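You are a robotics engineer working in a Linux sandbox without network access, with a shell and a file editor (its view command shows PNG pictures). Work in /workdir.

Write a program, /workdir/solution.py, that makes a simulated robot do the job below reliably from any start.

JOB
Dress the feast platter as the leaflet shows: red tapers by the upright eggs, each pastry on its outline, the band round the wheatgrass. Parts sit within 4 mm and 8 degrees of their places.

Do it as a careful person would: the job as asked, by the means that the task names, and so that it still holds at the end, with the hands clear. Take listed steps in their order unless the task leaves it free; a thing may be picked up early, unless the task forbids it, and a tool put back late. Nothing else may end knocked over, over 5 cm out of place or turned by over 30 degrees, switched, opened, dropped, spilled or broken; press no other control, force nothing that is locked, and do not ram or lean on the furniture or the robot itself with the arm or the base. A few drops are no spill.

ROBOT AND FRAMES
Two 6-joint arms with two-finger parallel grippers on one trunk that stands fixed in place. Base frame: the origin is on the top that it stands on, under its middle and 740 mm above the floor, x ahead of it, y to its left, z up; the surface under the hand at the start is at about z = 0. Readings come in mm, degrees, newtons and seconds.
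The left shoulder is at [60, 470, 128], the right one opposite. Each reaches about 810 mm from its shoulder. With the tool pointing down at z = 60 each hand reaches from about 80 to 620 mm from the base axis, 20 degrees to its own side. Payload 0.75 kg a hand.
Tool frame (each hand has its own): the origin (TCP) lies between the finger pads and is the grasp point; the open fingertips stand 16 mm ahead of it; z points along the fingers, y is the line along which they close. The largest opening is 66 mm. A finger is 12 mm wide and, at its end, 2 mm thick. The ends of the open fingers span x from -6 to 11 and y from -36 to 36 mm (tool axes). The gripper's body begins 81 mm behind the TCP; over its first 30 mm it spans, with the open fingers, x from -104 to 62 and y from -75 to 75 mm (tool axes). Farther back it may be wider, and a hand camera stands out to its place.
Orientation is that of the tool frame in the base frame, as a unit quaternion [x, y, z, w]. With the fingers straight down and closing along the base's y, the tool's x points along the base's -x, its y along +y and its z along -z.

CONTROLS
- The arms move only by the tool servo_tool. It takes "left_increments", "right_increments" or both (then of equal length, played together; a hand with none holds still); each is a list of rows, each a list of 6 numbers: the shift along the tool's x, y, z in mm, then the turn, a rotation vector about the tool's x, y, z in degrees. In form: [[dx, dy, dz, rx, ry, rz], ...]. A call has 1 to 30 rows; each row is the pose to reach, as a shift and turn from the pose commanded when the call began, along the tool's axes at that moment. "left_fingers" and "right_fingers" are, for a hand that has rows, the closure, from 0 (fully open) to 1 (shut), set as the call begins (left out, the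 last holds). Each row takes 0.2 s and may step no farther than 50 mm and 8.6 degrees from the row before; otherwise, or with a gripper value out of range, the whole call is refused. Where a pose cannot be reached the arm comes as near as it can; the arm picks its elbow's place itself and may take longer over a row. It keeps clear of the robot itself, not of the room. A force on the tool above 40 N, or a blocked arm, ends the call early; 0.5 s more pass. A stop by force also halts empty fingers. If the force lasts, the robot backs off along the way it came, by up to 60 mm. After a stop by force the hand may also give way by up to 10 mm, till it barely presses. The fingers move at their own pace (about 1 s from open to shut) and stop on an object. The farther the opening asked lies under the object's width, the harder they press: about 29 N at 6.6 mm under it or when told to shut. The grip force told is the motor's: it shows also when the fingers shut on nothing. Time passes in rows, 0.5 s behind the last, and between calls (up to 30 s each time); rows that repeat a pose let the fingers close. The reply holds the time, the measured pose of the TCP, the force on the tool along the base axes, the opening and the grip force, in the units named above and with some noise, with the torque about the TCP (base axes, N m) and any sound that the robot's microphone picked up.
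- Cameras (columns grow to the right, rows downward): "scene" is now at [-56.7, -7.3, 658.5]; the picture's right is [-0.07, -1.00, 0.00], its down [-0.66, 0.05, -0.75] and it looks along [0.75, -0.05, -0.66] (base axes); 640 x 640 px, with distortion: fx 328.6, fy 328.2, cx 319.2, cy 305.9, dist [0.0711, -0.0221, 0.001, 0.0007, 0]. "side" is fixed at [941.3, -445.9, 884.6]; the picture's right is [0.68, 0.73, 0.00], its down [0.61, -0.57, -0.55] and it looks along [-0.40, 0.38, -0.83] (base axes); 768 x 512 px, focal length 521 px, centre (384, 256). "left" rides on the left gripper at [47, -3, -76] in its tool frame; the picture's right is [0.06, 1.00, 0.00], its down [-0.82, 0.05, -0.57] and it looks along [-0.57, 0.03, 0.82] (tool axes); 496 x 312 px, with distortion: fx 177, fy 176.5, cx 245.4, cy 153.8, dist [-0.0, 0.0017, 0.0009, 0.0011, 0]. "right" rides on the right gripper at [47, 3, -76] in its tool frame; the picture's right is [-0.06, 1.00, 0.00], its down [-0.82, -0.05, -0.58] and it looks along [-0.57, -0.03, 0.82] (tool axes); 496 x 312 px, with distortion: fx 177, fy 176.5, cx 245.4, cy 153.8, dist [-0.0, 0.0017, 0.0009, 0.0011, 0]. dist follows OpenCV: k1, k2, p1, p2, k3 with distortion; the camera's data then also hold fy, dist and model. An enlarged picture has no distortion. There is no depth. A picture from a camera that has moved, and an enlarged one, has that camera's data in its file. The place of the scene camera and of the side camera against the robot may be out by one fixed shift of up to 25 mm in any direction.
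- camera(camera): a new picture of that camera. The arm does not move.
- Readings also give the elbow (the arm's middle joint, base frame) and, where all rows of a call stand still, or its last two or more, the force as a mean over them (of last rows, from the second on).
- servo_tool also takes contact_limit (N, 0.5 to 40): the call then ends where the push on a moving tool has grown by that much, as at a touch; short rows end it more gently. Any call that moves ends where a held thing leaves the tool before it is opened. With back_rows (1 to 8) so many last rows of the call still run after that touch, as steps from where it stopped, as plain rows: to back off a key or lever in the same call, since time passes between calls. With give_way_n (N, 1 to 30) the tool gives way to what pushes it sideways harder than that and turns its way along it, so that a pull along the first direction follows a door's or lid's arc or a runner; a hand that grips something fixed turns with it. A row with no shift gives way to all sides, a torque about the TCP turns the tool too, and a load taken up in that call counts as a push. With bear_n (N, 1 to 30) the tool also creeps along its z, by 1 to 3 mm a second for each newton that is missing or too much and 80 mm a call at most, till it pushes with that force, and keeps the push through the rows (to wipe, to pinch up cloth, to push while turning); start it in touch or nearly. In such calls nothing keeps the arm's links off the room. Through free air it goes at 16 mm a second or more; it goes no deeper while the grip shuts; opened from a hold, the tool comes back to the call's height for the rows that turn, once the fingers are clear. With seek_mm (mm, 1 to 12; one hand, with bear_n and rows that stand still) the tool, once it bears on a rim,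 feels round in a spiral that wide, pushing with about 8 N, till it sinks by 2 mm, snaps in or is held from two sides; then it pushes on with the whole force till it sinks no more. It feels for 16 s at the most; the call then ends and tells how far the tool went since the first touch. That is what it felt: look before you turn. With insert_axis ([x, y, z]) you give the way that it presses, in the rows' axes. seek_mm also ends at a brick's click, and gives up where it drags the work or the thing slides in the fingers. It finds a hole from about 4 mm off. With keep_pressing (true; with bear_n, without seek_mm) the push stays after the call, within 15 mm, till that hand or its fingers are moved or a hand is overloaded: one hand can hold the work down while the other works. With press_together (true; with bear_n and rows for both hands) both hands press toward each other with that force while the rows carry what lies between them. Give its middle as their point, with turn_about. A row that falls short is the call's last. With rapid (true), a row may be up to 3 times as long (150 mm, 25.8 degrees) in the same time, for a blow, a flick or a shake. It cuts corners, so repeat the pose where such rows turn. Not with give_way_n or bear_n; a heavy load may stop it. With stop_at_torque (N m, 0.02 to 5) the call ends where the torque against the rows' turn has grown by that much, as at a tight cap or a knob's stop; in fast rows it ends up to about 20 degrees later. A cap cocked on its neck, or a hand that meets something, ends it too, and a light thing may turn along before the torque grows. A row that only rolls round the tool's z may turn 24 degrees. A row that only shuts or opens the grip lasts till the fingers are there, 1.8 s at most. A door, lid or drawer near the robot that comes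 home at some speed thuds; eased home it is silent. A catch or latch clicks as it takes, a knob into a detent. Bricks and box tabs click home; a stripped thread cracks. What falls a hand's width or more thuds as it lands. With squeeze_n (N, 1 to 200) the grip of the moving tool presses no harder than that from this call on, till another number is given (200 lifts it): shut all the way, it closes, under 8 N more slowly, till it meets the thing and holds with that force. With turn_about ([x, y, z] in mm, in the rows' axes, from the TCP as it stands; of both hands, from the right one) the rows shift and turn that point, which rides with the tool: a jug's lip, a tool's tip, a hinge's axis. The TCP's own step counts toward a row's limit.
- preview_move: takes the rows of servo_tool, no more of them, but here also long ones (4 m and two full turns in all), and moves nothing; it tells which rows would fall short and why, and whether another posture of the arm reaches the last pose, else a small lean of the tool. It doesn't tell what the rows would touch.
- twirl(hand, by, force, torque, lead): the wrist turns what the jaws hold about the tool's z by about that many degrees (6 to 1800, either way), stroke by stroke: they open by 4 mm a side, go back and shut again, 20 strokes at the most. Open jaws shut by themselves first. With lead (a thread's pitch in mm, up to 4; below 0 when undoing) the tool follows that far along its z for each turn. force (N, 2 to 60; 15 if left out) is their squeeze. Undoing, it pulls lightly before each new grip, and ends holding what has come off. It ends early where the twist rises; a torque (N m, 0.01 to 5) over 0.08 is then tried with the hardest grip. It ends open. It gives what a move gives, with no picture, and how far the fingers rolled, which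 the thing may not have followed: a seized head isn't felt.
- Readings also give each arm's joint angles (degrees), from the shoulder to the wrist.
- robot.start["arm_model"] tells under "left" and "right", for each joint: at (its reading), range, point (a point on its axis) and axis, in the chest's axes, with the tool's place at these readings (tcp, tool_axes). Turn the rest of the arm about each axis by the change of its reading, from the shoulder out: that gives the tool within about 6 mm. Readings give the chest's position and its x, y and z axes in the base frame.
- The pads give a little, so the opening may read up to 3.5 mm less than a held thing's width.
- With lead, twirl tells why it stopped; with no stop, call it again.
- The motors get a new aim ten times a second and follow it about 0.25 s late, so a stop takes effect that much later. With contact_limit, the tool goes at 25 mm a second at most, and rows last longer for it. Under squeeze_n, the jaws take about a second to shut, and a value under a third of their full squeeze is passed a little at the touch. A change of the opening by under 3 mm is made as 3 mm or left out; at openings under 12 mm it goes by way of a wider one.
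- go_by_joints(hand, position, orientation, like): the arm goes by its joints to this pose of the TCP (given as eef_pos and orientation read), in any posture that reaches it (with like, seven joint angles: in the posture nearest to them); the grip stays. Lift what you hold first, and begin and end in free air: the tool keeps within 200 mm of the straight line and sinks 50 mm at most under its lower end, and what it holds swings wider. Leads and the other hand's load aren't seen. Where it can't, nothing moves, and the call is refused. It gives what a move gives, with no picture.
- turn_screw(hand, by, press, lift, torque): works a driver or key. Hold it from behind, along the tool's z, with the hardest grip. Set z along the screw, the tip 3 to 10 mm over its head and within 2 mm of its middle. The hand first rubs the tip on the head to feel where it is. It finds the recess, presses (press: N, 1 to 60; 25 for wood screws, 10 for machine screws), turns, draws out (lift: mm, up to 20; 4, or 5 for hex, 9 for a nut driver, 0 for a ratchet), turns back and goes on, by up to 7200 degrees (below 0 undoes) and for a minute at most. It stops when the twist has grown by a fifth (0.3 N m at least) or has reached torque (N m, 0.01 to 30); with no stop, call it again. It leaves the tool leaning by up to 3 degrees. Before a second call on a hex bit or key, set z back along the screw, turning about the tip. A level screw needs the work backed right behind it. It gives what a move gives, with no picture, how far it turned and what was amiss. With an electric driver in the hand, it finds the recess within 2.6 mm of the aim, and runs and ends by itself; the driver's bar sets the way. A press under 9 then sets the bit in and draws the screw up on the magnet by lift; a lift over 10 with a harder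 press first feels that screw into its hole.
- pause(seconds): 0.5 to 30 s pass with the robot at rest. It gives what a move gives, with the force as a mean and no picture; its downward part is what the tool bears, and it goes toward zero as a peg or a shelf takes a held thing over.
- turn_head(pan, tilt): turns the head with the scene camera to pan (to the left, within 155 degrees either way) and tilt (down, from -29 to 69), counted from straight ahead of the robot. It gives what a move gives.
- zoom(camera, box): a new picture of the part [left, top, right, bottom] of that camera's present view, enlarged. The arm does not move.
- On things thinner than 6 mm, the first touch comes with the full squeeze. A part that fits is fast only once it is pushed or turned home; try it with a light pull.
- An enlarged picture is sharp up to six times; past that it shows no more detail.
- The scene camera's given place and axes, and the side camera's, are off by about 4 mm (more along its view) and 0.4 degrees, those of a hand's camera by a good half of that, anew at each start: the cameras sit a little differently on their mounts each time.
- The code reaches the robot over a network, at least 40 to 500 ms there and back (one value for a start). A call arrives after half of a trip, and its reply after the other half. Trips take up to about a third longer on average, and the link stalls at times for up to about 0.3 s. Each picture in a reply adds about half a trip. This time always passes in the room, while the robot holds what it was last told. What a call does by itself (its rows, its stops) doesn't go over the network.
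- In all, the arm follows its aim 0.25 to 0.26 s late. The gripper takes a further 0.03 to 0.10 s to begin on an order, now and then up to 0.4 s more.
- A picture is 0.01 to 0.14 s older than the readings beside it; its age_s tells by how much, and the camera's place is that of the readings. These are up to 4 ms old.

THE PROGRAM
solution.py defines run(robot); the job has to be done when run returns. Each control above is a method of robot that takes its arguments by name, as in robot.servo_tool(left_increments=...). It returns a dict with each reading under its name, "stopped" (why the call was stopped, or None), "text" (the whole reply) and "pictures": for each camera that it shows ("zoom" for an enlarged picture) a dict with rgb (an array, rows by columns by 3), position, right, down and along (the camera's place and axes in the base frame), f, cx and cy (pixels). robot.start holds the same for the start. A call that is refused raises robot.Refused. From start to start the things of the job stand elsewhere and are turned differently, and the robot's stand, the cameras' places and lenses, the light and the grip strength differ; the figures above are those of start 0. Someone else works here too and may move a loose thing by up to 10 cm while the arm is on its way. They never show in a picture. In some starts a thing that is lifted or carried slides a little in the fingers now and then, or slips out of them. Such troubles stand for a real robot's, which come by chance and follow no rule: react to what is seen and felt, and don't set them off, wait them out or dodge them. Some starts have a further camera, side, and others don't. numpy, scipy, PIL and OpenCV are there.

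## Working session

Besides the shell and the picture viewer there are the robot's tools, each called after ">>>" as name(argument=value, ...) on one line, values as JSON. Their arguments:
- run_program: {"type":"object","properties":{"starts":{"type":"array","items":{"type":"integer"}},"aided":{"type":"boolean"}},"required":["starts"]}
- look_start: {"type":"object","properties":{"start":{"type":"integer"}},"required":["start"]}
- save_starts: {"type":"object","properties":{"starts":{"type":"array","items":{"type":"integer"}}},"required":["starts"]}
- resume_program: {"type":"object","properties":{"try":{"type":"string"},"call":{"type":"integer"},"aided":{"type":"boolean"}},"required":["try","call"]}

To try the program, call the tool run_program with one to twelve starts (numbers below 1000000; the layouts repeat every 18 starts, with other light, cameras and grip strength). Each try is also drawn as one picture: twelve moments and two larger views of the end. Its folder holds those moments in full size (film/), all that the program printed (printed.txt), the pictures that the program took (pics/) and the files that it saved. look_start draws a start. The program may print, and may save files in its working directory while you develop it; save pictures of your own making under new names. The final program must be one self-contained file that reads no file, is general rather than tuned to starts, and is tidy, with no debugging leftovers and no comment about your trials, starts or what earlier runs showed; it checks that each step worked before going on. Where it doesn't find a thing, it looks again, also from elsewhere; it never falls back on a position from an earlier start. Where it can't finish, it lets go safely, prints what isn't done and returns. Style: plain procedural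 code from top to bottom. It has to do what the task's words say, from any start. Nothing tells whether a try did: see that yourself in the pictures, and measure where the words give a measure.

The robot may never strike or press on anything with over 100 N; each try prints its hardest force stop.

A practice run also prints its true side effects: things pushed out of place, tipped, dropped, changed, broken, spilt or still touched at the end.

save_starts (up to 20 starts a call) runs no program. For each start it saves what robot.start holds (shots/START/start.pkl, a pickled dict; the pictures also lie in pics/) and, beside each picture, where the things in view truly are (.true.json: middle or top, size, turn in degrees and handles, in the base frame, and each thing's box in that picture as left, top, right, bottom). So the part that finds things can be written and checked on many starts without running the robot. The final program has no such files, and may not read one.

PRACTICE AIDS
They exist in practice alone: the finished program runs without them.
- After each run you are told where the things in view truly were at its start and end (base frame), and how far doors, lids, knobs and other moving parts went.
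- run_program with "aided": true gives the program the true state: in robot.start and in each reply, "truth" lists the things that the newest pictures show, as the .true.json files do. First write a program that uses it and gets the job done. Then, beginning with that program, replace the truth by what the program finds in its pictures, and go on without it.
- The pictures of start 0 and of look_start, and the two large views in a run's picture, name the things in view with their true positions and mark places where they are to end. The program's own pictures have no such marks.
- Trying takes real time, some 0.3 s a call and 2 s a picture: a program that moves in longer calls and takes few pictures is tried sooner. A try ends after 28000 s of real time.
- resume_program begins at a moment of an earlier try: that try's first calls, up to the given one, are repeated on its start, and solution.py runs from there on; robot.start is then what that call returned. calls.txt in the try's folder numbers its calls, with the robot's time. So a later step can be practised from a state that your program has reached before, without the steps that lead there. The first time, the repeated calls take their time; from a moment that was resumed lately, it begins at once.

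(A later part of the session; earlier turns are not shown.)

```bash
cd /workdir && tail -8 src/p1_base.py; sed -n 1,62p src/p2_see.py; echo ......; cat src/p3b_fit.py
```

```text
def fingers(robot, gaps, squeeze=None, rows=5):
    """Set the opening of one or both hands while the arms stand still."""
    options = {} if squeeze is None else {"squeeze_n": squeeze}
    for hand, gap in gaps.items():
        options.update({hand + "_increments": [[0.0] * 6] * rows, hand + "_fingers": closure(gap)})
    return note(robot.servo_tool(**options))["stopped"]


# ---------------------------------------------------------------- pictures

def given_pose(picture):
    axes = np.array([picture["right"], picture["down"], picture["along"]], float).T
    return frame(picture["position"], Rotation.from_matrix(axes).as_matrix())


def camera_pose(camera):
    return WORLD["scene"] if camera == "scene" else tool(camera) @ ARM[camera]["mount"]


def project(view, points):
    local = apply(inv(view["pose"]), points)
    return local[..., :2] / np.maximum(local[..., 2:], 1) * view["f"] + view["centre"]


def rays(view, pixels):
    local = (np.asarray(pixels, float) - view["centre"]) / view["f"]
    return unit(np.concatenate([local, np.ones(local.shape[:-1] + (1,))], -1) @ view["pose"][:3, :3].T)


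def at_height(view, pixels, height):
    """The points at that height which the pixels show."""
    ray, eye = rays(view, pixels), view["pose"][:3, 3]
    return eye + ray * (height - eye[2]) / np.minimum(ray[..., 2:], -1e-3)


def sample(image, pixels):
    """Interpolated values at the pixels, not-a-number outside the picture."""
    flat = pixels.reshape(-1, 2).astype(np.float32) - 0.5
    grid = np.pad(flat, ((0, 1000 - len(flat) % 1000), (0, 0))).reshape(-1, 1000, 2)
    values = cv2.remap(image, grid[..., 0], grid[..., 1], cv2.INTER_LINEAR, borderValue=(np.nan,) * 4)
    return values.reshape((-1,) + image.shape[2:])[:len(flat)].reshape(pixels.shape[:-1] + image.shape[2:])


def look(robot, camera, points=None):
    """An enlarged picture that takes in the given points, or the whole view."""
    lens = LENS[camera]
    size = np.array(lens["rgb"].shape[1::-1], float)
    middle, part = size / 2, 1.0
    if points is not None:
        local = apply(inv(camera_pose(camera)), points)
        flat = np.clip(local[:, :2] / np.maximum(local[:, 2:], 10), -1.6, 1.6)
        k1, k2 = np.asarray(lens.get("dist", (0, 0)))[:2]
        square = np.sum(flat ** 2, 1, keepdims=True)
        pixels = np.clip(flat * (1 + k1 * square + k2 * square ** 2) * lens["f"] + [lens["cx"], lens["cy"]], 0, size)
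        part = np.clip(np.max(np.ptp(pixels, axis=0) / size), 1 / 6, 1)
        middle = np.clip((pixels.min(0) + pixels.max(0)) / 2, part * size / 2, size - part * size / 2)
    box = np.r_[middle - part * size / 2, middle + part * size / 2].round().astype(int).tolist()
    return as_view(camera, robot.zoom(camera=camera, box=box)["pictures"]["zoom"])


def as_view(camera, picture):
    view = dict(camera=camera, image=picture["rgb"].astype(np.float32) * LENS[camera]["gain"], f=picture["f"],
                centre=np.array([picture["cx"], picture["cy"]]), pose=WORLD["scene"], arms=arm_bodies(camera))
    if camera != "scene":
        view["q"] = link_angles(camera, given_pose(picture) @ inv(ARM[camera]["given_mount"]))
        view["tool"] = tool_at(camera, view["q"])
        view["pose"] = view["tool"] @ ARM[camera]["mount"]
    return view
......


# ---------------------------------------------------------------- fitting outlines

STEP = np.array([0.2, 0.3, 0.3, 0.2, 0, -0.2, -0.3, -0.3, -0.2])


def outline(view, pose, piece, count):
    """Points round a part's outline in the picture, with their pixels and outward normals."""
    points = apply(pose, piece["points"])
    pixels = project(view, points)
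    if piece["normals"] is not None:
        ahead = np.cross(piece["facing"], piece["normals"]) @ pose[:3, :3].T
        return points, pixels, unit((project(view, points + 0.2 * ahead) - pixels)[:, ::-1] * [-1, 1])
    order = cv2.convexHull(pixels.astype(np.float32), returnPoints=False)[:, 0]
    order = np.r_[order, order[0]]
    sides = np.diff(pixels[order], axis=0)
    run = np.r_[0, np.cumsum(norm(sides, axis=1) + 1e-6)]
    along = (np.arange(count) + 0.5) / count * run[-1]
    k = np.searchsorted(run, along) - 1
    share = ((along - run[k]) / (run[k + 1] - run[k]))[:, None]
    rim = points[order[k]] * (1 - share) + points[order[k + 1]] * share
    return rim, project(view, rim), unit(sides[k, ::-1] * [1, -1])


def middle_of(kind, pose):
    return apply(pose, KINDS[kind]["middle"])


def sort_of(kind):
    """What a thing is, whichever way up it lies."""
    return KINDS[kind].get("sort", kind)


def look_alike(kind, other):
    """Whether the other thing makes this one's outline hard to tell, even from behind it."""
    theirs, mine = KINDS[other]["parts"], KINDS[kind]["parts"]
    return kind in LOOSE and (theirs[0]["tint"] is mine[0]["tint"] if theirs else other in ("socket", "ring"))


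def blockers(view, kind, pose, others, alike=True):
    """Faces of the bodies that may hide a thing from the camera, with or without those that look like it."""
    eye, found = view["pose"][:3, 3], list(view["arms"])
    ray = middle_of(kind, pose) - eye
    for other in others:
        its_pose, towards = other["pose"], middle_of(other["kind"], other["pose"]) - eye
        scale = min(1, 0.6 * norm(ray) / norm(towards)) if alike and look_alike(kind, other["kind"]) else 1
        nearest = ray * np.clip(scale * towards @ ray / (ray @ ray), 0, 1)
        if norm(scale * towards - nearest) < KINDS[kind]["radius"] + KINDS[other["kind"]]["radius"]:
            its_pose = frame(eye, scale * np.eye(3)) @ frame(-eye) @ its_pose
            found += [planes @ inv(its_pose) for planes in KINDS[other["kind"]]["hulls"]]
    return found


def behind(eye, points, bodies):
    """Which points lie behind one of the convex bodies, seen from the eye."""
    covered = np.zeros(len(points), bool)
    for planes in bodies:
        start, end = planes[:, :3] @ eye + planes[:, 3], points @ planes[:, :3].T + planes[:, 3]
        crossing = start / np.where(np.abs(start - end) < 1e-9, 1e-9, start - end)
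        enter = np.where(start > 0, np.where(end > 0, 1.0, crossing), 0).max(1)
        covered |= enter < np.where((start <= 0) & (end > 0), crossing, 1).min(1)
    return covered


def hidden(view, points, bodies):
    pixels = project(view, points)
    outside = np.any((pixels < 3) | (pixels > np.array(view["image"].shape[1::-1]) - 3), 1)
    return outside | behind(view["pose"][:3, 3], points, bodies)


def find_edges(view, pose, piece, reach, bodies):
    """Look across a part's outline, within reach mm, for the place where its tint falls off."""
    rim, pixels, normals = outline(view, pose, piece, piece["count"])
    scale, reach = view["f"] / norm(rim.mean(0) - view["pose"][:3, 3]), min(reach, 2 * piece["depth"] ** 1.6)
    width = max(0.9 / scale, 0.4 + 0.12 * reach)
    offsets = np.arange(-reach - 1.7 * width, reach + 1.8 * width, width / 3) * scale
    lines = pixels[:, None] + normals[:, None] * offsets[:, None]
    colours = sum(sample(view["image"], lines + k * normals[:, None, ::-1] * [1, -1]) for k in (-1.2, 0, 1.2)) / 3
    values = piece["tint"](np.nan_to_num(colours)) + 0 * colours[..., 0]
    steps, contrast = (np.nan_to_num(sliding_window_view(row, 9, 1) @ STEP) for row in (values, colours))
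    steps *= ramp(norm(contrast, axis=-1), 4, 14)
    nearness = 1 / (1 + 0.5 * (offsets[4:-4] / (reach * scale)) ** 2)
    found, strength, _ = peak_offset(steps * nearness, offsets[4:-4])
    shown = piece["normals"] is None or unit(view["pose"][:3, 3] - rim) @ pose[:3, :3] @ piece["facing"] > 0.15
    clear = ~hidden(view, rim, bodies) & shown
    return dict(points=apply(inv(pose), rim), pixels=pixels + normals * found[:, None], normals=normals, clear=clear,
                strength=clear * ramp(strength, 0.1, 0.45), scale=np.full(len(rim), scale))


def all_edges(view, pose, parts, reach, bodies):
    edges = [find_edges(view, pose, piece, reach, bodies) for piece in parts]
    return dict({key: np.concatenate([edge[key] for edge in edges]) for key in edges[0]},
                view={key: view[key] for key in ("camera", "pose", "f", "centre")})


def edge_errors(edges, pose):
    """How far, in mm, the outline at this pose lies from the edges found."""
    return np.sum((project(edges["view"], apply(pose, edges["points"])) - edges["pixels"]) * edges["normals"],
                  1) / edges["scale"]


def agreement(edges, pose):
    """The share of the visible outline that the picture bears out."""
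    return np.sum(edges["strength"] * ramp(np.abs(edge_errors(edges, pose)), 1.2, 0.15)) / max(edges["clear"].sum(), 1)


def colouring(view, kind, pose, others):
    """How far the picture shows the thing's colours inside its outline."""
    shares, bodies = [], blockers(view, kind, pose, others, False)
    for points, tint in KINDS[kind]["skin"]:
        points = apply(pose, points)
        points = points[~hidden(view, points, bodies)]
        shares += [np.mean(tint(sample(view["image"], project(view, points))))] if len(points) > 2 else []
    return min(shares, default=1.0)


def height_over_ground(kind, pose):
    points = apply(pose, KINDS[kind]["body"])
    return np.min(points[:, 2] - ground(points))


def belief(kind, guess, doubt, axes=np.eye(3), resting=False):
    """What is expected of a pose before looking: a function that gives its surprise."""
    def surprise(pose):
        tilt = (pose[:3, :3] @ guess[:3, :3].T)[[2, 0, 1, 1, 2, 0], [1, 2, 0, 2, 0, 1]]
        change = np.r_[(middle_of(kind, pose) - middle_of(kind, guess)) @ axes, 28.65 * (tilt[:3] - tilt[3:]) @ axes]
        return np.r_[change / doubt, [height_over_ground(kind, pose) / 0.4] if resting else []]
    return surprise


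def adjust(kind, pose, sightings, surprise, reach, slack=(0.01,)):
    """The pose that best meets the edges of one or more pictures.

    Each picture may be shifted by its slack, and may show the thing a little stouter or thinner.
    """
    drift, centre = np.zeros((len(sightings), 4)), frame(KINDS[kind]["middle"])
    spread = np.c_[slack, slack, slack, np.full(len(slack), 0.4)]
    weight = np.concatenate([edges["strength"] / (0.3 + 1.2 / edges["scale"]) ** 2 for edges in sightings])
    for _ in range(2 * len(sightings)):
        def misfit(change):
            trial, drifts = pose @ centre @ from_row(change[:6]) @ inv(centre), drift + change[6:].reshape(-1, 4)
            errors = [edge_errors(edges, frame(off[:3]) @ trial) + off[3] for edges, off in zip(sightings, drifts)]
            return np.concatenate(errors + [surprise(trial), (drifts / spread).ravel()])
        error, slope = jacobian(misfit, 6 + drift.size)
        trust = np.r_[weight / (1 + (2.5 * error[:len(weight)] / reach) ** 2) ** 2, np.ones(len(error) - len(weight))]
        change = -np.linalg.solve(slope.T @ (slope * trust[:, None]), slope.T @ (trust * error))
        pose, drift = pose @ centre @ from_row(change[:6]) @ inv(centre), drift + change[6:].reshape(-1, 4)
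    return pose


def straightened(view, points, grain, border):
    """The picture round the points at grain mm a pixel; the scene camera's as if it looked straight down."""
    pose = frame(view["pose"][:3, 3]) @ turn("x", 180) if view["camera"] == "scene" else view["pose"]
    small = dict(pose=pose, f=np.median(apply(inv(pose), points)[:, 2]) / grain, centre=np.zeros(2))
    pixels = np.clip(project(small, points), -2 * small["f"], 2 * small["f"])
    small["centre"] = border - pixels.min(0)
    grid = np.stack(np.meshgrid(*[np.arange(int(size) + 2 * border) + 0.5 for size in np.ptp(pixels, axis=0)]), -1)
    blur = 0.4 * grain * view["f"] / norm(points.mean(0) - pose[:3, 3])
    return dict(small, image=sample(cv2.GaussianBlur(view["image"], (0, 0), blur),
                                    project(view, pose[:3, 3] + 100 * rays(small, grid))))


def candidates(view, parts, poses, span, grain, taken=()):
    """Shift each rough pose about by span mm to where the picture resembles the thing; best first."""
    spots, half = np.array([apply(pose, parts[0]["points"].mean(0)) for pose in poses]), int(span / grain)
    small = straightened(view, np.vstack([apply(pose, piece["points"]) for pose in poses for piece in parts]),
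                         grain, half + 12)
    image = small["image"]
    free = np.ones(image.shape[:2], np.float32)
    for other in taken:
        for piece in KINDS[other["kind"]]["parts"]:
            if piece["normals"] is None and piece["tint"] is not not_red:
                cv2.fillConvexPoly(free, np.int32(outline(small, other["pose"], piece, 32)[1]), np.nan)
    windows = [sliding_window_view(np.pad(piece["tint"](np.nan_to_num(image)) * free + 0 * image[..., 0], half,
                                          constant_values=np.nan), (2 * half + 1,) * 2) for piece in parts]
    found = []
    for pose, spot in zip(poses, spots):
        score, count = 0, 0
        for piece, window in zip(parts, windows):
            _, pixels, normals = outline(small, pose, piece, piece["count"] // 2)
            inner, outer = (np.clip(np.int32(pixels + way * piece["depth"] / grain * normals), 0,
                                    np.array(image.shape[1::-1]) - 1).T for way in (-1, 1))
            steps = np.clip(window[inner[1], inner[0]] - window[outer[1], outer[0]], -0.5, 0.5)
            score, count = score + np.nansum(steps, 0), count + len(pixels)
        for row, column in np.argwhere((score == cv2.dilate(score, np.ones((9, 9)))) & (score > 0.06 * count)):
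            there = at_height(small, project(small, spot) + [column - half, row - half], spot[2])
            found.append((score[row, column] / count, frame(there - spot) @ pose))
    return [pose for _, pose in sorted(found, key=lambda item: -item[0])]


def sight(view, kind, guesses, span, expect, others, parts=None):
    """Fit a thing to one picture from the best of some guesses; expect gives the belief that goes with a guess."""
    parts = parts or KINDS[kind]["parts"]
    bodies = blockers(view, kind, guesses[0], others)
    rough = span and candidates(view, parts, guesses, span, min(piece["depth"] for piece in parts) / 1.6)
    best = dict(kind=kind, agreement=0.0, view=view)
    for pose in (rough or guesses[:1])[:3]:
        surprise = expect(pose)
        for reach in (4, 2.5, 1.5, 1.2):
            edges = all_edges(view, pose, parts, reach, bodies)
            pose = adjust(kind, pose, [edges], surprise, reach)
        if agreement(edges, pose) >= best["agreement"]:
            best.update(pose=pose, agreement=agreement(edges, pose), edges=edges, visible=edges["clear"].mean(),
                        colouring=colouring(view, kind, pose, others))
        if best["agreement"] > 0.8:
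            break
    return best
```

```bash
cd /workdir && cat src/p3c_world.py
```

```text
# ---------------------------------------------------------------- keeping track of the table

STRIPS = (-570, -430, -290, -150, -10, 110, 230, 360, 480)
# For a thing in a fitting: how high it sits, the height on it at which it is held, and its play there.
SEATS = {("egg", "cup"): (3.3, 25, 4), ("egg", "ring"): (2, 25, 0.6), ("band", "pot"): (36, 0, 2.5),
         ("pot", "collar"): (0, 3, 0.5), ("red taper", "socket"): (0, 7, 0.4), ("yellow taper", "socket"): (0, 7, 0.4)}
LIKENESS = {"pot": 0.27, "red taper": 0.5, "yellow taper": 0.47, "band": 0.36, "egg": 0.5, "pakhlava": 0.45,
            "shekerbura": 0.42, "platter": 0.4, **dict.fromkeys(FALLEN, 0.45)}


def ground(points, margin=0.0):
    """Height of the table, board or platter under the points."""
    height = np.where(norm(points[..., :2] - WORLD["platter"][:2, 3], axis=-1) < 163 + margin, FLOOR, 0.0)
    for board in WORLD["boards"]:
        inside = np.all(np.abs((points - board[:3, 3]) @ board[:3, :2]) < BOARD_HALF + margin, -1)
        height = np.where(inside, BOARD_TOP, height)
    return height


def table_edge():
    """How far ahead the table ends, judged by the boards."""
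    return min(board[0, 3] for board in WORLD["boards"]) + 230


def on_platter(pose, platter=None):
    return norm(pose[:2, 3] - (WORLD["platter"] if platter is None else platter)[:2, 3]) < 160


def scenery(*but):
    """All that stands on the table, but for the given things and those in a hand."""
    platter = WORLD["platter"]
    fittings = ([dict(kind="platter", pose=platter), dict(kind="collar", pose=platter)]
                + [dict(kind="ring", pose=platter @ turn("z", a) @ shift(122)) for a in (60, 180, 300)]
                + [dict(kind="socket", pose=platter @ turn("z", a) @ shift(65)) for a in range(0, 360, 60)])
    but += tuple(ARM[hand]["held"] for hand in HANDS)
    return [thing for thing in WORLD["fixed"] + fittings + WORLD["things"] if not any(thing is one for one in but)]


def obstacles(*but):
    return np.vstack([placed_balls(thing["kind"], thing["pose"]) for thing in scenery(*but)])


def seat(kind, pose):
    """Where the thing sits in a fitting: its point that is held there, where that belongs, and the play."""
    for other in scenery() if kind == "egg" or pose[2, 2] > 0.9 else ():
        if (kind, other["kind"]) in SEATS:
            height, held_at, play = SEATS[kind, other["kind"]]
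            place = apply(other["pose"], [0, 0, height + held_at])
            if norm((apply(pose, [0, 0, held_at]) - place)[:2]) < (8 if kind == "pot" else 13):
                return [0, 0, held_at], place, play
    return None


def sunk_in(kind, pose, others):
    """How deep a thing at this pose would lie in each of the balls."""
    mine = placed_balls(kind, pose)
    return np.max(mine[:, 3:] + others[:, 3] - norm(mine[:, None, :3] - others[:, :3], axis=-1), 0)


def downhill(kind, pose):
    """The way that a pastry slopes off a board's edge or off another thing, or nothing where it lies flat."""
    if kind not in PASTRIES:
        return None
    ring, place = circle(38, 0, 36), pose[:3, 3]
    heights = ground(ring + place)
    if np.ptp(heights) > 5:
        return heading(-heights @ ring)
    props = near(obstacles(*[thing for thing in WORLD["things"] if norm(thing["pose"][:3, 3] - place) < 20]),
                 place[None], 40)
    props = props[sunk_in(kind, shift(*place[:2], heights.max()) @ turn("z", heading(pose[:3, 0])), props) > 4]
    return heading(place - props[:, :3].mean(0)) if len(props) else None


def resting(kind, pose):
    if downhill(kind, pose) is not None:
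        return pose
    fitting = seat(kind, pose)
    return shift(z=fitting[1][2] - apply(pose, fitting[0])[2] if fitting else -height_over_ground(kind, pose)) @ pose


def slid(view, kind, pose, rise):
    """The pose that lies so much higher and looks the same from this camera."""
    ray = middle_of(kind, pose) - view["pose"][:3, 3]
    return frame(ray * rise / min(ray[2], -1)) @ pose


def set_down(view, kind, pose):
    for _ in range(2):
        pose = slid(view, kind, pose, resting(kind, pose)[2, 3] - pose[2, 3])
    return resting(kind, pose)


def flat_sight(view, kind, guesses, span, others=(), parts=None):
    return sight(view, kind, guesses, span, lambda pose: belief(kind, pose, [9, 9, 0.01, 0.01, 0.01, 4]), others, parts)


def find_furniture(robot):
    """Find the leaflet's stand and both boards, and with them the holders, cups and tea things."""
    found = []
    for kind, x, y, yaws in (("leaflet", 290, 0, range(-30, 31, 2)), ("board", 490, 290, range(-10, 11)),
                             ("board", 490, -350, range(-10, 11))):
        for span in (110, 220):
            view = look(robot, "scene", around((x - 100 * (kind == "leaflet"), y), 150 + span))
            seen = flat_sight(view, kind, [shift(x, y) @ turn("z", yaw) for yaw in yaws], span, found[:1])
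            if seen["agreement"] > 0.25:
                break
        else:
            raise Trouble(f"the {kind} was not found")
        found.append(seen)
    leaflet, left, right = (seen["pose"] for seen in found)
    WORLD["boards"] = [left, right]
    WORLD["fixed"] = ([dict(kind="leaflet", pose=leaflet), dict(kind="tea things", pose=left)]
                      + [dict(kind="cup", pose=right @ shift(100, y, BOARD_TOP)) for y in (-78, 0, 78)]
                      + [dict(kind="holder", pose=right @ shift(x, y - 1, BOARD_TOP))
                         for x in (-114, -61) for y in (-75, 0, 75)])


def leanings(view, kind, pose):
    """The pose, or for a pastry by a board's edge or on another thing the ways that it may lie there."""
    way, found = downhill(kind, pose), []
    if way is None:
        return [pose]
    level = frame(pose[:3, 3]) @ turn("z", heading(pose[:3, 0]))
    heights, askew = ground(pose[:3, 3] + circle(38, 0, 36)), wrap(way - heading(WORLD["boards"][0][:3, 0]), 90)
    if np.ptp(heights) > 5:
        slopes = itertools.product((way - askew, way)[:1 + (abs(askew) > 12)], (9, 18, 27), [0])
        slopes = [(0, 0, BOARD_TOP), (0, 0, 0), *slopes]
    else:
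        lowest = float(ground(pose[:3, 3] + apply(turn("z", way), [20, 0, 0])))
        slopes = [(0, 0, lowest), *itertools.product((way - 25, way + 25), (14, 27, 40), [lowest])]
    for way, tilt, lowest in slopes:
        lean = spun(kind, level, [tilt], turn("z", way)[:3, :3], "y")[0]
        lean = slid(view, kind, lean, lowest - apply(lean, KINDS[kind]["body"])[:, 2].min())
        if (ground(lean[:3, 3], 3 if lowest > FLOOR else -5) > FLOOR) == (lowest > FLOOR):
            found.append(lean)
    return found or [pose]


def resting_belief(kind, pose):
    """What is expected of a thing that rests somewhere about this pose."""
    if downhill(kind, pose) is not None:
        return belief(kind, pose, [8, 8, 1.5, 4, 4, 15])
    if seat(kind, pose):
        (point, place, play), rough = seat(kind, pose), belief(kind, pose, [8, 8, 8, 4, 4, 15])
        return lambda trial: np.r_[rough(trial), (apply(trial, point) - place) / [play, play, 0.7]]
    tilt = 1.0 if pose[2, 2] > 0.999 and not on_platter(pose) else 4.0
    return belief(kind, pose, [8, 8, 8, tilt, tilt, 15], resting=True)


def resting_sight(view, kind, guesses, span, others):
    return sight(view, kind, [set_down(view, kind, guess) for guess in guesses], span,
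                 lambda pose: resting_belief(kind, set_down(view, kind, pose)), others)


def convincing(seen, share=1.0, visible=0.25):
    return seen["agreement"] > share * LIKENESS[seen["kind"]] and seen["visible"] > visible and seen["colouring"] > 0.5


def spun(kind, pose, angles, axes=np.eye(3), axis="z"):
    """The pose turned about its middle by each of the angles."""
    pivot = frame(middle_of(kind, pose), axes)
    return [pivot @ turn(axis, angle) @ inv(pivot) @ pose for angle in angles]


def attitudes(kind, fallen):
    """The ways a thing may rest."""
    if kind in PASTRIES:
        return [turn("z", yaw) for yaw in range(0, 180 if kind == "pakhlava" else 360, 15)]
    lying = [turn("z", yaw) @ turn("y", {"egg": 101, "pot": 97}.get(kind, 90))
             for yaw in range(0, 360, 10 if "taper" in kind else 20)]
    return [np.eye(4)] + lying * (fallen or kind == "egg")


def missing(kind):
    return KINDS[sort_of(kind)]["count"] - sum(sort_of(thing["kind"]) == sort_of(kind) for thing in WORLD["things"])


def overlaps(kind, pose, allowed):
    """Whether a thing at this pose would lie inside one that is known."""
    return any(sunk_in(kind, pose, placed_balls(other["kind"], other["pose"])).max() > allowed
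               for other in WORLD["things"]
               if norm(other["pose"][:3, 3] - pose[:3, 3]) < 130 and {kind, other["kind"]} != {"pot", "band"})


def framed(view, kind, pose):
    return not hidden(view, apply(pose, KINDS[kind]["body"]), []).any()


def admit(seen):
    """Add a sighting to the things known, unless it is weak, lies where nothing can or has proved false before."""
    kind, pose = seen["kind"], seen["pose"]
    false = any(kind == its and norm(middle_of(kind, pose) - place) < 9 for its, place in WORLD["mirages"])
    weak = not convincing(seen, 0.82 + 0.18 * on_platter(pose) + 0.3 * ramp(seen["visible"], 0.6, 0.25))
    beyond = middle_of(kind, pose)[0] > table_edge() + 15 or abs(pose[1, 3]) > 620
    if not missing(kind) or weak or false or beyond or overlaps(kind, pose, 5.5):
        return False
    WORLD["things"].append(seen)
    return True


def rough_poses(view, kind, centres, fallen):
    """Where near the centres the picture roughly resembles a thing of this kind; best first."""
    tint = KINDS[kind]["parts"][0]["tint"]
    level = [shift(z=7 - apply(pose, KINDS[kind]["body"])[:, 2].min()) @ pose for pose in attitudes(kind, fallen)]
    poses = [frame([*centre, 0] - middle_of(kind, pose) * [1, 1, 0]) @ pose for centre in centres for pose in level]
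    rough = candidates(view, [piece for piece in KINDS[kind]["parts"] if piece["normals"] is None], poses, 65, 1.5,
                       [thing for thing in WORLD["things"] if KINDS[thing["kind"]]["parts"][0]["tint"] is tint])
    return [pose for pose in rough[:400] if framed(view, kind, pose)]


def search(view, kind, centres, fallen):
    """Add the things of this kind that show near the centres and are not known yet."""
    forms = [kind] + [form for form in FALLEN if fallen and WORLD["doubt"] >= 1 and sort_of(form) == kind]
    for form in forms:
        rough, failures = rough_poses(view, form, centres, fallen) if missing(kind) else [], 0
        while rough and missing(kind) and failures < (4 if form == kind else 2):
            alike = [norm(middle_of(form, pose) - middle_of(form, rough[0])) < 14 for pose in rough]
            here, rough = list(itertools.compress(rough, alike)), [pose for pose, same in zip(rough, alike) if not same]
            if overlaps(form, here[0], 8 if len(forms) == 1 else 16):
                continue
            if kind in PASTRIES:
                tries = [(its, spun(its, lean, range(0, 180 if its == "pakhlava" else 360, 6), lean[:3, :3]), 13)
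                         for its in forms for lean in leanings(view, its, here[0])]
            else:
                tries = [(kind, spun(kind, pose, (0, -7, 7)), 5) for upright in (True, False)
                         for pose in [pose for pose in here if (pose[2, 2] > 0.7) == upright][:2]]
            sightings = [resting_sight(view, *trial, scenery()) for trial in tries]
            failures += not admit(max(sightings, key=lambda seen: seen["agreement"] + 0.12 * seen["pose"][2, 2]
                                      - LIKENESS[seen["kind"]]))


def forget(thing):
    WORLD["things"] = [other for other in WORLD["things"] if other is not thing]


def distrust(thing):
    """Forget the thing, and do not take what shows there for it again."""
    forget(thing)
    WORLD["mirages"].append((thing["kind"], middle_of(thing["kind"], thing["pose"])))
    raise Trouble(f"the {thing['kind']} is not as it seemed")


def recheck(view):
    """Confirm, follow or forget each known thing that the picture should show.

    What was once seen to sit in its fitting on the platter stays there as long as its colours show.
    """
    for thing in [thing for thing in scenery() if sort_of(thing["kind"]) in LOOSE]:
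        kind, pose, others = thing["kind"], thing["pose"], scenery(thing)
        bodies = blockers(view, kind, pose, others)
        edges = framed(view, kind, pose) and all_edges(view, pose, KINDS[kind]["parts"], 1.2, bodies)
        if not edges or edges["clear"].mean() < 0.3:
            continue
        borne, thing["view"] = agreement(edges, pose), view
        shows = on_platter(pose) and colouring(view, kind, pose, others) > 0.5
        if borne < 1.3 * LIKENESS[kind] and not (shows and thing.get("seated")):
            seen = resting_sight(view, kind, spun(kind, pose, (0, -6, 6)), 8, others)
            if convincing(seen, 0.9) and seen["agreement"] > borne + 0.12:
                thing.update(seen)
            elif borne < 0.55 * LIKENESS[kind] and edges["clear"].mean() > 0.45 and not (shows and in_place(thing)):
                forget(thing)
        thing["seated"] = kind not in PASTRIES and in_place(thing)


def move_platter(pose):
    for thing in scenery():
        if sort_of(thing["kind"]) in LOOSE and on_platter(thing["pose"]):
            thing["pose"] = pose @ inv(WORLD["platter"]) @ thing["pose"]
    WORLD["platter"] = pose


def find_platter(robot, wide=True):
    """Follow the platter, with what lies on it; returns the picture, or nothing where it is not found nearby."""
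    for span, yaws in ((10, (0, -3, 3)), (140, range(-56, 57, 4)))[:1 + wide]:
        for _ in range(2):
            before = WORLD["platter"]
            view = look(robot, "scene", around(before[:3, 3], 165 + span, 0, 60))
            others = [thing for thing in scenery() if thing["kind"] != "platter"]
            seen = flat_sight(view, "platter", spun("platter", before, yaws), span, others)
            if seen["agreement"] < LIKENESS["platter"] * (0.6 if span > 10 else 1):
                break
            move_platter(shift(*seen["pose"][:2, 3], FLOOR) @ turn("z", heading(seen["pose"][:3, 0])))
            if span == 10:
                return view
            span, yaws = 10, (0, -3, 3)
    if wide:
        raise Trouble("the platter was not found")
    return None


def survey(robot, everywhere=False):
    """Check the platter and the side of the table that is worked from next; look all over for whatever is missing."""
    views, boards = {}, np.mean([board[0, 3] for board in WORLD["boards"]])

    def strip(x, y):
        if (x, y) not in views:
            views[x, y] = look(robot, "scene", box([x - 200, x + 200], [y - 105, y + 105], [0, 100]))
            recheck(views[x, y])
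        return views[x, y]

    view = find_platter(robot)
    recheck(view)
    for kind, slot in open_slots(filter(missing, LOOSE)):
        admit(resting_sight(view, kind, [WORLD["platter"] @ slot], 0, scenery()))
    for thing in WORLD["things"]:
        if not on_platter(thing["pose"]) and (everywhere or sort_of(thing["kind"]) in next_step()):
            x = boards + (35 if thing["pose"][0, 3] > boards - 135 else -130)
            strip(x, min(STRIPS, key=lambda y: abs(y - thing["pose"][1, 3]) - 60 * ((x, y) in views)))
    for (x, fallen), kind in itertools.product(((35, False), (-130, False), (35, True), (-130, True)), LOOSE):
        home = 300 if KINDS[kind]["hand"] == "left" else -350
        for y in sorted(STRIPS, key=lambda y: abs(y - home)):
            if missing(kind) and abs(y - home) < 500 and (everywhere or kind in next_step() or x > 0 and not fallen):
                search(strip(boards + x, y), kind, box(boards + x + np.array([-150, -40, 70, 170]), [y - 40, y + 40],
                                                       [0])[:, :2], fallen)


def look_around(robot, kind):
    """Search from above with the hands' cameras for what the scene camera does not show."""
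    home = 300 if KINDS[kind]["hand"] == "left" else -350
    for y, x in itertools.product(sorted(range(-460, 430, 220), key=lambda y: abs(y - home))[:4], (120, -100)):
        hand, spot = HANDS[y < 0], np.array([WORLD["home"][0, 3] + x, y, 0])
        outward = unit((spot - SHOULDER[hand]) * [1, 1, 0])
        above = within_reach(hand, pointing_down(spot - 130 * outward + [0, 0, 210], heading(outward)))
        if missing(kind) and travel(robot, hand, above, must=False):
            search(look(robot, hand, around(spot, 150)), kind, box(*(spot[:2, None] + [-55, 55]), [0])[:, :2], True)
            travel(robot, hand, PARK[hand])


def inspect(robot, hand, thing):
    """Refine a resting thing's pose with the hand's camera; trouble where it is not there."""
    kind, pose, others = thing["kind"], thing["pose"], scenery(thing)
    view = look(robot, hand, around(middle_of(kind, pose), KINDS[kind]["radius"] + 8, 0, 2 * middle_of(kind, pose)[2]))
    families = [spun(kind, lean, (0, -6, 6)) for way in spun(kind, pose, (0, 180)[:1 + (kind in PASTRIES[1:])])
                for lean in leanings(thing["view"], kind, way)]
    if kind == "egg":
        ways = [set_down(thing["view"], kind, frame(middle_of(kind, pose) - middle_of(kind, way)) @ way)
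                for way in attitudes(kind, True)]
        families += [ways[:1], ways[1:]]
    best = (-np.inf, None, None)
    for guesses in families:
        close = resting_sight(view, kind, guesses, 9, others)
        far = resting_sight(thing["view"], kind, [close["pose"]], 9, others)
        apart = norm(middle_of(kind, close["pose"]) - middle_of(kind, far["pose"]))
        score = close["agreement"] + far["agreement"] - apart / 12
        if convincing(close, 0.85) and apart < 7 and score > best[0]:
            best = (score, close, far)
    if best[1] is None:
        distrust(thing)
    thing["pose"] = merged(kind, [seen for seen in best[1:] if convincing(seen, 0.85)],
                           resting_belief(kind, resting(kind, best[1]["pose"])), hand)


def merged(kind, sightings, surprise, trusted):
    """One pose from the sightings of a hand's camera and of the scene camera, true to the trusted one."""
    slack = [0.25 if seen["view"]["camera"] == trusted else 0.8 for seen in sightings]
    pose = sightings[0]["pose"]
    for reach in (12, 4, 2):
        pose = adjust(kind, pose, [seen["edges"] for seen in sightings], surprise, reach, slack)
    return pose


FIRM, SLACK = [1, 0.7, 1, 1, 1.2, 1.5], [3, 1, 3, 2, 6, 3]


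def sight_held(view, kind, poses, span, doubt, grip):
    return sight(view, kind, poses, span, lambda rough: belief(kind, rough, doubt, grip[:3, :3]), scenery())


def support(sightings):
    """The share of all visible outline that the pictures bear out."""
    return np.average([seen["agreement"] for seen in sightings], weights=[seen["visible"] + 0.01 for seen in sightings])


def has_slid(robot, hand, measure):
    """Look whether the held thing has moved in the fingers and, if asked, measure how it sits there."""
    thing, grip = ARM[hand]["held"], tool(hand)
    kind, pose, pivot = thing["kind"], grip @ thing["in_hand"], grip @ frame(PAD)
    span = middle_of(kind, pose) + (KINDS[kind]["radius"] + 6) * box(*[(-0.8, 0.8)] * 3)
    views = [look(robot, camera, span) for camera in (("scene",) if kind == "pot" else (hand, "scene")[:1 + measure])]
    sightings, slid = [sight_held(view, kind, [pose], 0, FIRM, grip) for view in views], False
    if support(sightings) < 1.3 * LIKENESS[kind] and sightings[0]["visible"] > 0.3:
        guesses = [pivot @ turn("y", angle) @ inv(pivot) @ pose for angle in sorted(range(-42, 43, 6), key=abs)]
        guesses += spun(kind, pose, range(-48, 49, 6), pose[:3, :3]) if kind in PASTRIES else []
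        first = max((sight_held(views[0], kind, guesses[:count], reach, SLACK, grip) for count, reach in ((3, 5), (99, 16))),
                    key=lambda seen: seen["agreement"] * min(seen["visible"], sightings[0]["visible"]))
        again = [first] + [sight_held(view, kind, [first["pose"]], 5, SLACK, grip) for view in views[1:]]
        if convincing(first, 0.85) and support(again) > support(sightings) + (0.12 if measure else 0.28):
            sightings, slid = again, True
    sightings = [seen for seen in sightings if convincing(seen, 0.7, 0.15)]
    if sightings and measure:
        pose = merged(kind, sightings, belief(kind, pose, SLACK if slid else FIRM, grip[:3, :3]), "scene")
    thing["pose"], thing["in_hand"] = pose, inv(grip) @ pose
    return slid
```

```bash
cd /workdir && cat src/p4_move.py src/p5_calib.py
```

```text
# ---------------------------------------------------------------- keeping clear

def faces(corners):
    return np.unique(ConvexHull(corners).equations.round(3), axis=0)


PAD = np.array([3.0, 0, 12])
FINGER = np.vstack([box(xs, ys, [z]) for z, xs, ys in (
    (16, (-2, 9), (0, 2.5)), (-20, (-15, 17), (3.3, 18.5)), (-50, (-27, 29), (6, 27.5)), (-81, (-24, 24), (6, 29)))])
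BODY = [box((-38, 32), (-75, 75), (-104, -80)), box((-114, -38), (-23, 23), (-141, -91)),
        box((32, 62), (-14, 14), (-94, -71)), box((-42, 26), (-30, 30), (-225, -104))]
FINGER_FACES, BODY_FACES = faces(FINGER), [faces(part) for part in BODY]
FOREARM_FACES = faces(box((-42, 42), (-42, 42), (-35, 335)))
FINGER_EDGES = np.vstack([FINGER[:4] + (FINGER[4:8] - FINGER[:4]) * t for t in np.linspace(0, 1, 7)] + [FINGER[8:]])


def depth(points, planes):
    """Distance from a convex body, below nought inside it."""
    return np.max(points @ planes[:, :3].T + planes[:, 3], -1)


def gripper_bodies(pose, gap):
    return ([FINGER_FACES @ inv(pose @ np.diag([1, side, 1, 1]) @ shift(y=gap / 2)) for side in (1, -1)]
            + [planes @ inv(pose) for planes in BODY_FACES])


def arm_bodies(camera):
    """Faces of the parts of the arms that may be in this camera's way."""
    if camera != "scene":
        return gripper_bodies(tool(camera), ARM[camera]["gap"])[:2]
    bodies = []
    for hand in HANDS:
        elbow = ARM[hand]["base"] @ links(hand, ARM[hand]["q"] + ARM[hand]["offsets"])[2]
        bodies += gripper_bodies(tool(hand), ARM[hand]["gap"]) + [FOREARM_FACES @ inv(elbow)]
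    return bodies


def near(balls, points, reach):
    low, high = points.min(0) - reach, points.max(0) + reach
    return balls[np.all((balls[:, :3] + balls[:, 3:] > low) & (balls[:, :3] - balls[:, 3:] < high), 1)]


def hand_room(pose, opening, balls):
    """Least distance from the gripper to the balls, and its least height above the ground."""
    local = (balls[:, :3] - pose[:3, 3]) @ pose[:3, :3]
    close = (np.abs(local[:, 1]) < 100 + balls[:, 3]) & (np.abs(local[:, 0] + 25) < 115 + balls[:, 3])
    local, radius = local[close], balls[close, 3]
    low = local[:, 2] > -105 - radius
    folded = np.c_[local[low, 0], np.abs(local[low, 1]) - opening / 2, local[low, 2]]
    room = np.min(depth(folded, FINGER_FACES) - radius[low], initial=25)
    high = local[:, 2] < -45 + radius
    for planes in BODY_FACES:
        room = np.min(depth(local[high], planes) - radius[high] - 2, initial=room)
    edge = FINGER_EDGES + [0, opening / 2, 0]
    points = apply(pose, np.vstack([edge, edge * [1, -1, 1], *BODY]))
    return room, np.min(points[:, 2] - ground(points, 3))


def arm_room(hand, q, balls):
    """Least distance from the upper arm, elbow and forearm to the balls."""
    parts = [ARM[hand]["base"] @ part for part in links(hand, q + ARM[hand]["offsets"])]
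    spine = np.vstack([apply(parts[1], [[0, 0, z] for z in (180, 240, 300)]),
                       apply(parts[2], [[0, 0, z] for z in range(0, 301, 30)])])
    balls = near(balls, spine, 70)
    return np.min(norm(spine[:, None] - balls[:, :3], axis=-1) - balls[:, 3] - 45, initial=25)


def load_room(pose, load, balls):
    """Least distance from a carried thing, given as balls in the tool frame, to the balls and the ground."""
    centres = apply(pose, load[:, :3])
    balls = near(balls, centres, 25 + load[:, 3].max())
    gaps = norm(centres[:, None] - balls[:, :3], axis=-1) - balls[:, 3] - load[:, 3:]
    return min(np.min(gaps, initial=25), np.min(centres[:, 2] - load[:, 3] - ground(centres, 8)))


def room_at(hand, q, opening, balls, load=None):
    pose = tool_at(hand, q)
    room = min(*hand_room(pose, opening, balls), arm_room(hand, q, balls) + 6)
    return room if load is None else min(room, load_room(pose, load, balls))


def within_reach(hand, pose):
    """The pose, drawn towards the shoulder as far as needed to keep the elbow bent."""
    for _ in range(60):
        q = joints_for(hand, pose)
        if min(q[2], q[2] + ARM[hand]["offsets"][2]) > JOINT_LOW[2] - 2:
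            break
        wrist = pose[:3, 3] - HAND_LENGTH * pose[:3, 2] - SHOULDER[hand]
        pose = frame(-2 * unit(wrist * [1, 1, 0])) @ pose
    return pose


def lifted(hand, pose, height):
    return within_reach(hand, shift(z=max(0.0, height - pose[2, 3])) @ pose)


def swing(hand, start, end, height, pace, bow):
    """Postures of an eased move by the joints, the tool kept at or above the height and bowed to one side."""
    a, b = joints_for(hand, start), joints_for(hand, end)
    steps = tool_at(hand, a + (b - a) * np.linspace(0, 1, 9)[:, None])
    steps = np.array([to_row(inv(p) @ q) for p, q in zip(steps, steps[1:])])
    count = 1 + int(11 * max(norm(steps[:, :3], axis=1).max() / pace, norm(steps[:, 3:], axis=1).max() / 7.5)
                    + 2 * abs(bow) / pace)
    shares, aside = np.arange(1, count + 1) / count, bow * unit(np.cross([0, 0, 1], end[:3, 3] - start[:3, 3]))
    path = []
    for share in shares - 0.06 * np.sin(2 * np.pi * shares):
        plain = a + (b - a) * share
        bowed = frame(aside * np.sin(np.pi * share ** 1.5)) @ tool_at(hand, plain)
        raised = joints_for(hand, lifted(hand, bowed, height))
        path.append(allowed(raised if np.abs(raised - plain).max() < 40 else plain))
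    return path


def route(hand, goal, opening, balls, load):
    """Up, across and down to the goal, no higher than needed; nothing where no way is clear.

    A load goes round things rather than over them.
    """
    start, pace = tool(hand), 40 if load is None else 30
    ends = min(room_at(hand, q, opening, balls, load) for q in (ARM[hand]["q"], joints_for(hand, goal)))
    ways = itertools.product(np.arange(min(start[2, 3], goal[2, 3]), 330, 12), (12, 7),
                             [0] if load is None else (0, -35, 35, -70, 70, -105, 105))
    for height, needed, bow in sorted(ways, key=lambda way: way[0] - (12 if load is None else 4) * way[1] + abs(way[2]) / 6):
        above, over = lifted(hand, start, height), lifted(hand, goal, height)
        rise = line(hand, start, above, 20) if height > start[2, 3] + 1 else []
        across = swing(hand, above, over, height, pace, bow)
        sink = line(hand, over, goal, 15) if height > goal[2, 3] + 1 else []
        corners = [ARM[hand]["q"], *rise][-1:] + across
        finer = [(a + b) / 2 for a, b in zip(corners, across)] + across
        if (np.abs(np.diff(corners, axis=0)).max() < (16 if bow else 90)
                and all(room_at(hand, q, opening, balls, load) > needed for q in finer)
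                and all(room_at(hand, q, opening, balls, load) > min(ends - 2, 4) for q in rise + sink)):
            return rise + rise[-1:] + across + across[-1:] * bool(sink) + sink
    return None


def travel(robot, hand, goal, opening=None, must=True):
    """Take the hand, with what it holds, to the goal by a clear way."""
    arm = ARM[hand]
    options = {} if opening is None else {hand + "_fingers": closure(opening)}
    for _ in range(3):
        held = arm["held"]
        load = None if held is None else placed_balls(held["kind"], held["in_hand"])
        path = route(hand, goal, max(arm["gap"], opening or 0), obstacles(), load)
        if path is None:
            break
        stopped = drive(robot, {hand: path}, **options)
        if not stopped:
            return True
        if held is not None and not holding(hand):
            raise Trouble(f"the {held['kind']} slipped out")
        anchor(robot, hand)
    if must:
        raise Trouble(f"the {hand} hand found no clear way")
    return False


# ---------------------------------------------------------------- calibrating the arms

PARK = {hand: pointing_down([260, -520 * SIDE[hand], 260]) for hand in HANDS}
VIEWPOINTS = np.array([[-14, 28, 48, -29, 95, -64], [-7, -4, 110, 9, 34, -118], [-8, 22, 84, -39, 30, -70],
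                       [-18, 39, 51, 38, 101, -30], [-35, 2, 114, 60, 53, -11], [-6, 22, 72, 10, 98, 16],
                       [-2, 22, 85, 46, 33, 74], [-13, 49, 36, 48, 80, 134], [-43, 11, 89, 41, 72, 156]], float)
ARM_DOUBT = np.r_[[3] * 6, 15, 15, 3, 0.6, 0.6, 0.6, 1.5, 1.5, 5, 0.25, 0.25, 0.25]


def take_stock(robot):
    for store in (ARM, LENS, WORLD):
        store.clear()
    for camera in ("scene",) + HANDS:
        LENS[camera] = dict(robot.start["pictures"][camera], gain=np.ones(3, np.float32))
    WORLD.update(scene=given_pose(LENS["scene"]), platter=shift(510, 0, FLOOR), things=[], boards=[], fixed=[],
                 mirages=[], abandoned=[], doubt=0, step=(), finished=False)
    for hand in HANDS:
        ARM[hand] = dict(sent=reading_pose(robot.start, hand), held=None, lag=np.c_[np.zeros(6), -SAG, FRICTION],
                         lag_spread=np.tile(np.diag([0.1, 0.2, 0.1]) ** 2, (6, 1, 1)),
                         given_mount=inv(reading_pose(robot.start, hand)) @ given_pose(LENS[hand]))
        set_errors(hand, np.zeros(18))
    note(robot.start)


def set_errors(hand, errors):
    ARM[hand].update(offsets=errors[:6], mount=ARM[hand]["given_mount"] @ from_row(errors[12:]),
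                     base=frame(SHOULDER[hand]) @ from_row(errors[6:12]) @ frame(-SHOULDER[hand]))


def fit_arm(hand, sightings):
    """Fit joint offsets, base and camera mount to the platter poses seen; returns each sighting's misfit."""
    errors, trust = np.zeros(18), np.ones(len(sightings))

    def misfit(change):
        set_errors(hand, errors + change)
        return np.concatenate([root @ to_row(inv(seen) @ inv(tool_at(hand, q) @ ARM[hand]["mount"]) @ WORLD["platter"])
                               for q, seen, root in sightings])

    for turn_of_fit in range(7):
        error, slope = jacobian(misfit, 18)
        sizes = norm(error.reshape(-1, 6), axis=1)
        if turn_of_fit > 2:
            trust = 1 / (1 + (sizes / 4) ** 2)
        weight = np.repeat(trust, 6)
        errors = errors - np.linalg.solve(slope.T @ (slope * weight[:, None]) + np.diag(ARM_DOUBT ** -2.0),
                                          slope.T @ (weight * error) + errors / ARM_DOUBT ** 2)
    set_errors(hand, errors)
    return sizes


def sight_platter(robot, hand, first):
    """The platter's pose in the hand camera, or nothing where too little of it shows."""
    platter = WORLD["platter"]
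    view = look(robot, hand, around(platter[:3, 3], 220 if first else 175))
    yaw = heading(platter[:3, 0])
    guesses = [platter, search_platter(view, platter[:3, 3], 75, yaw + np.arange(-12, 13, 2))]
    fits = [fit_marks(view, guess, [20, 20, 20, 5, 5, 5], (16, 12, 8, 6, 4, 3, 2)) for guess in guesses]
    seen, information, count = max(fits, key=lambda fit: fit[2])
    if count < 120:
        return []
    if first:
        balance(hand, view, seen)
    spread = 9 * inv(information) + np.diag([0.15] * 3 + [0.04] * 3) ** 2
    return [(view["q"], inv(view["pose"]) @ seen, np.linalg.cholesky(inv(spread)).T)]


def calibrate(robot, hand):
    """Look at the platter from many postures to learn where this hand truly is."""
    for _ in range(3):
        sightings, before = [], WORLD["platter"]
        facing = SIDE[hand] * heading(before[:3, 3] - SHOULDER[hand])
        for viewpoint in VIEWPOINTS:
            q = viewpoint + [min(facing, 52), 0, 0, 0, 0, 0] - ARM[hand]["offsets"]
            if travel(robot, hand, tool_at(hand, q), must=False):
                sightings += sight_platter(robot, hand, not sightings)
            if sightings:
                sizes = fit_arm(hand, sightings)
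        travel(robot, hand, PARK[hand])
        find_platter(robot)
        if sightings and np.sum(sizes < 4) >= 5 and norm(to_row(inv(before) @ WORLD["platter"])) < 1.5:
            return
    raise Trouble(f"the {hand} arm could not be calibrated")
```

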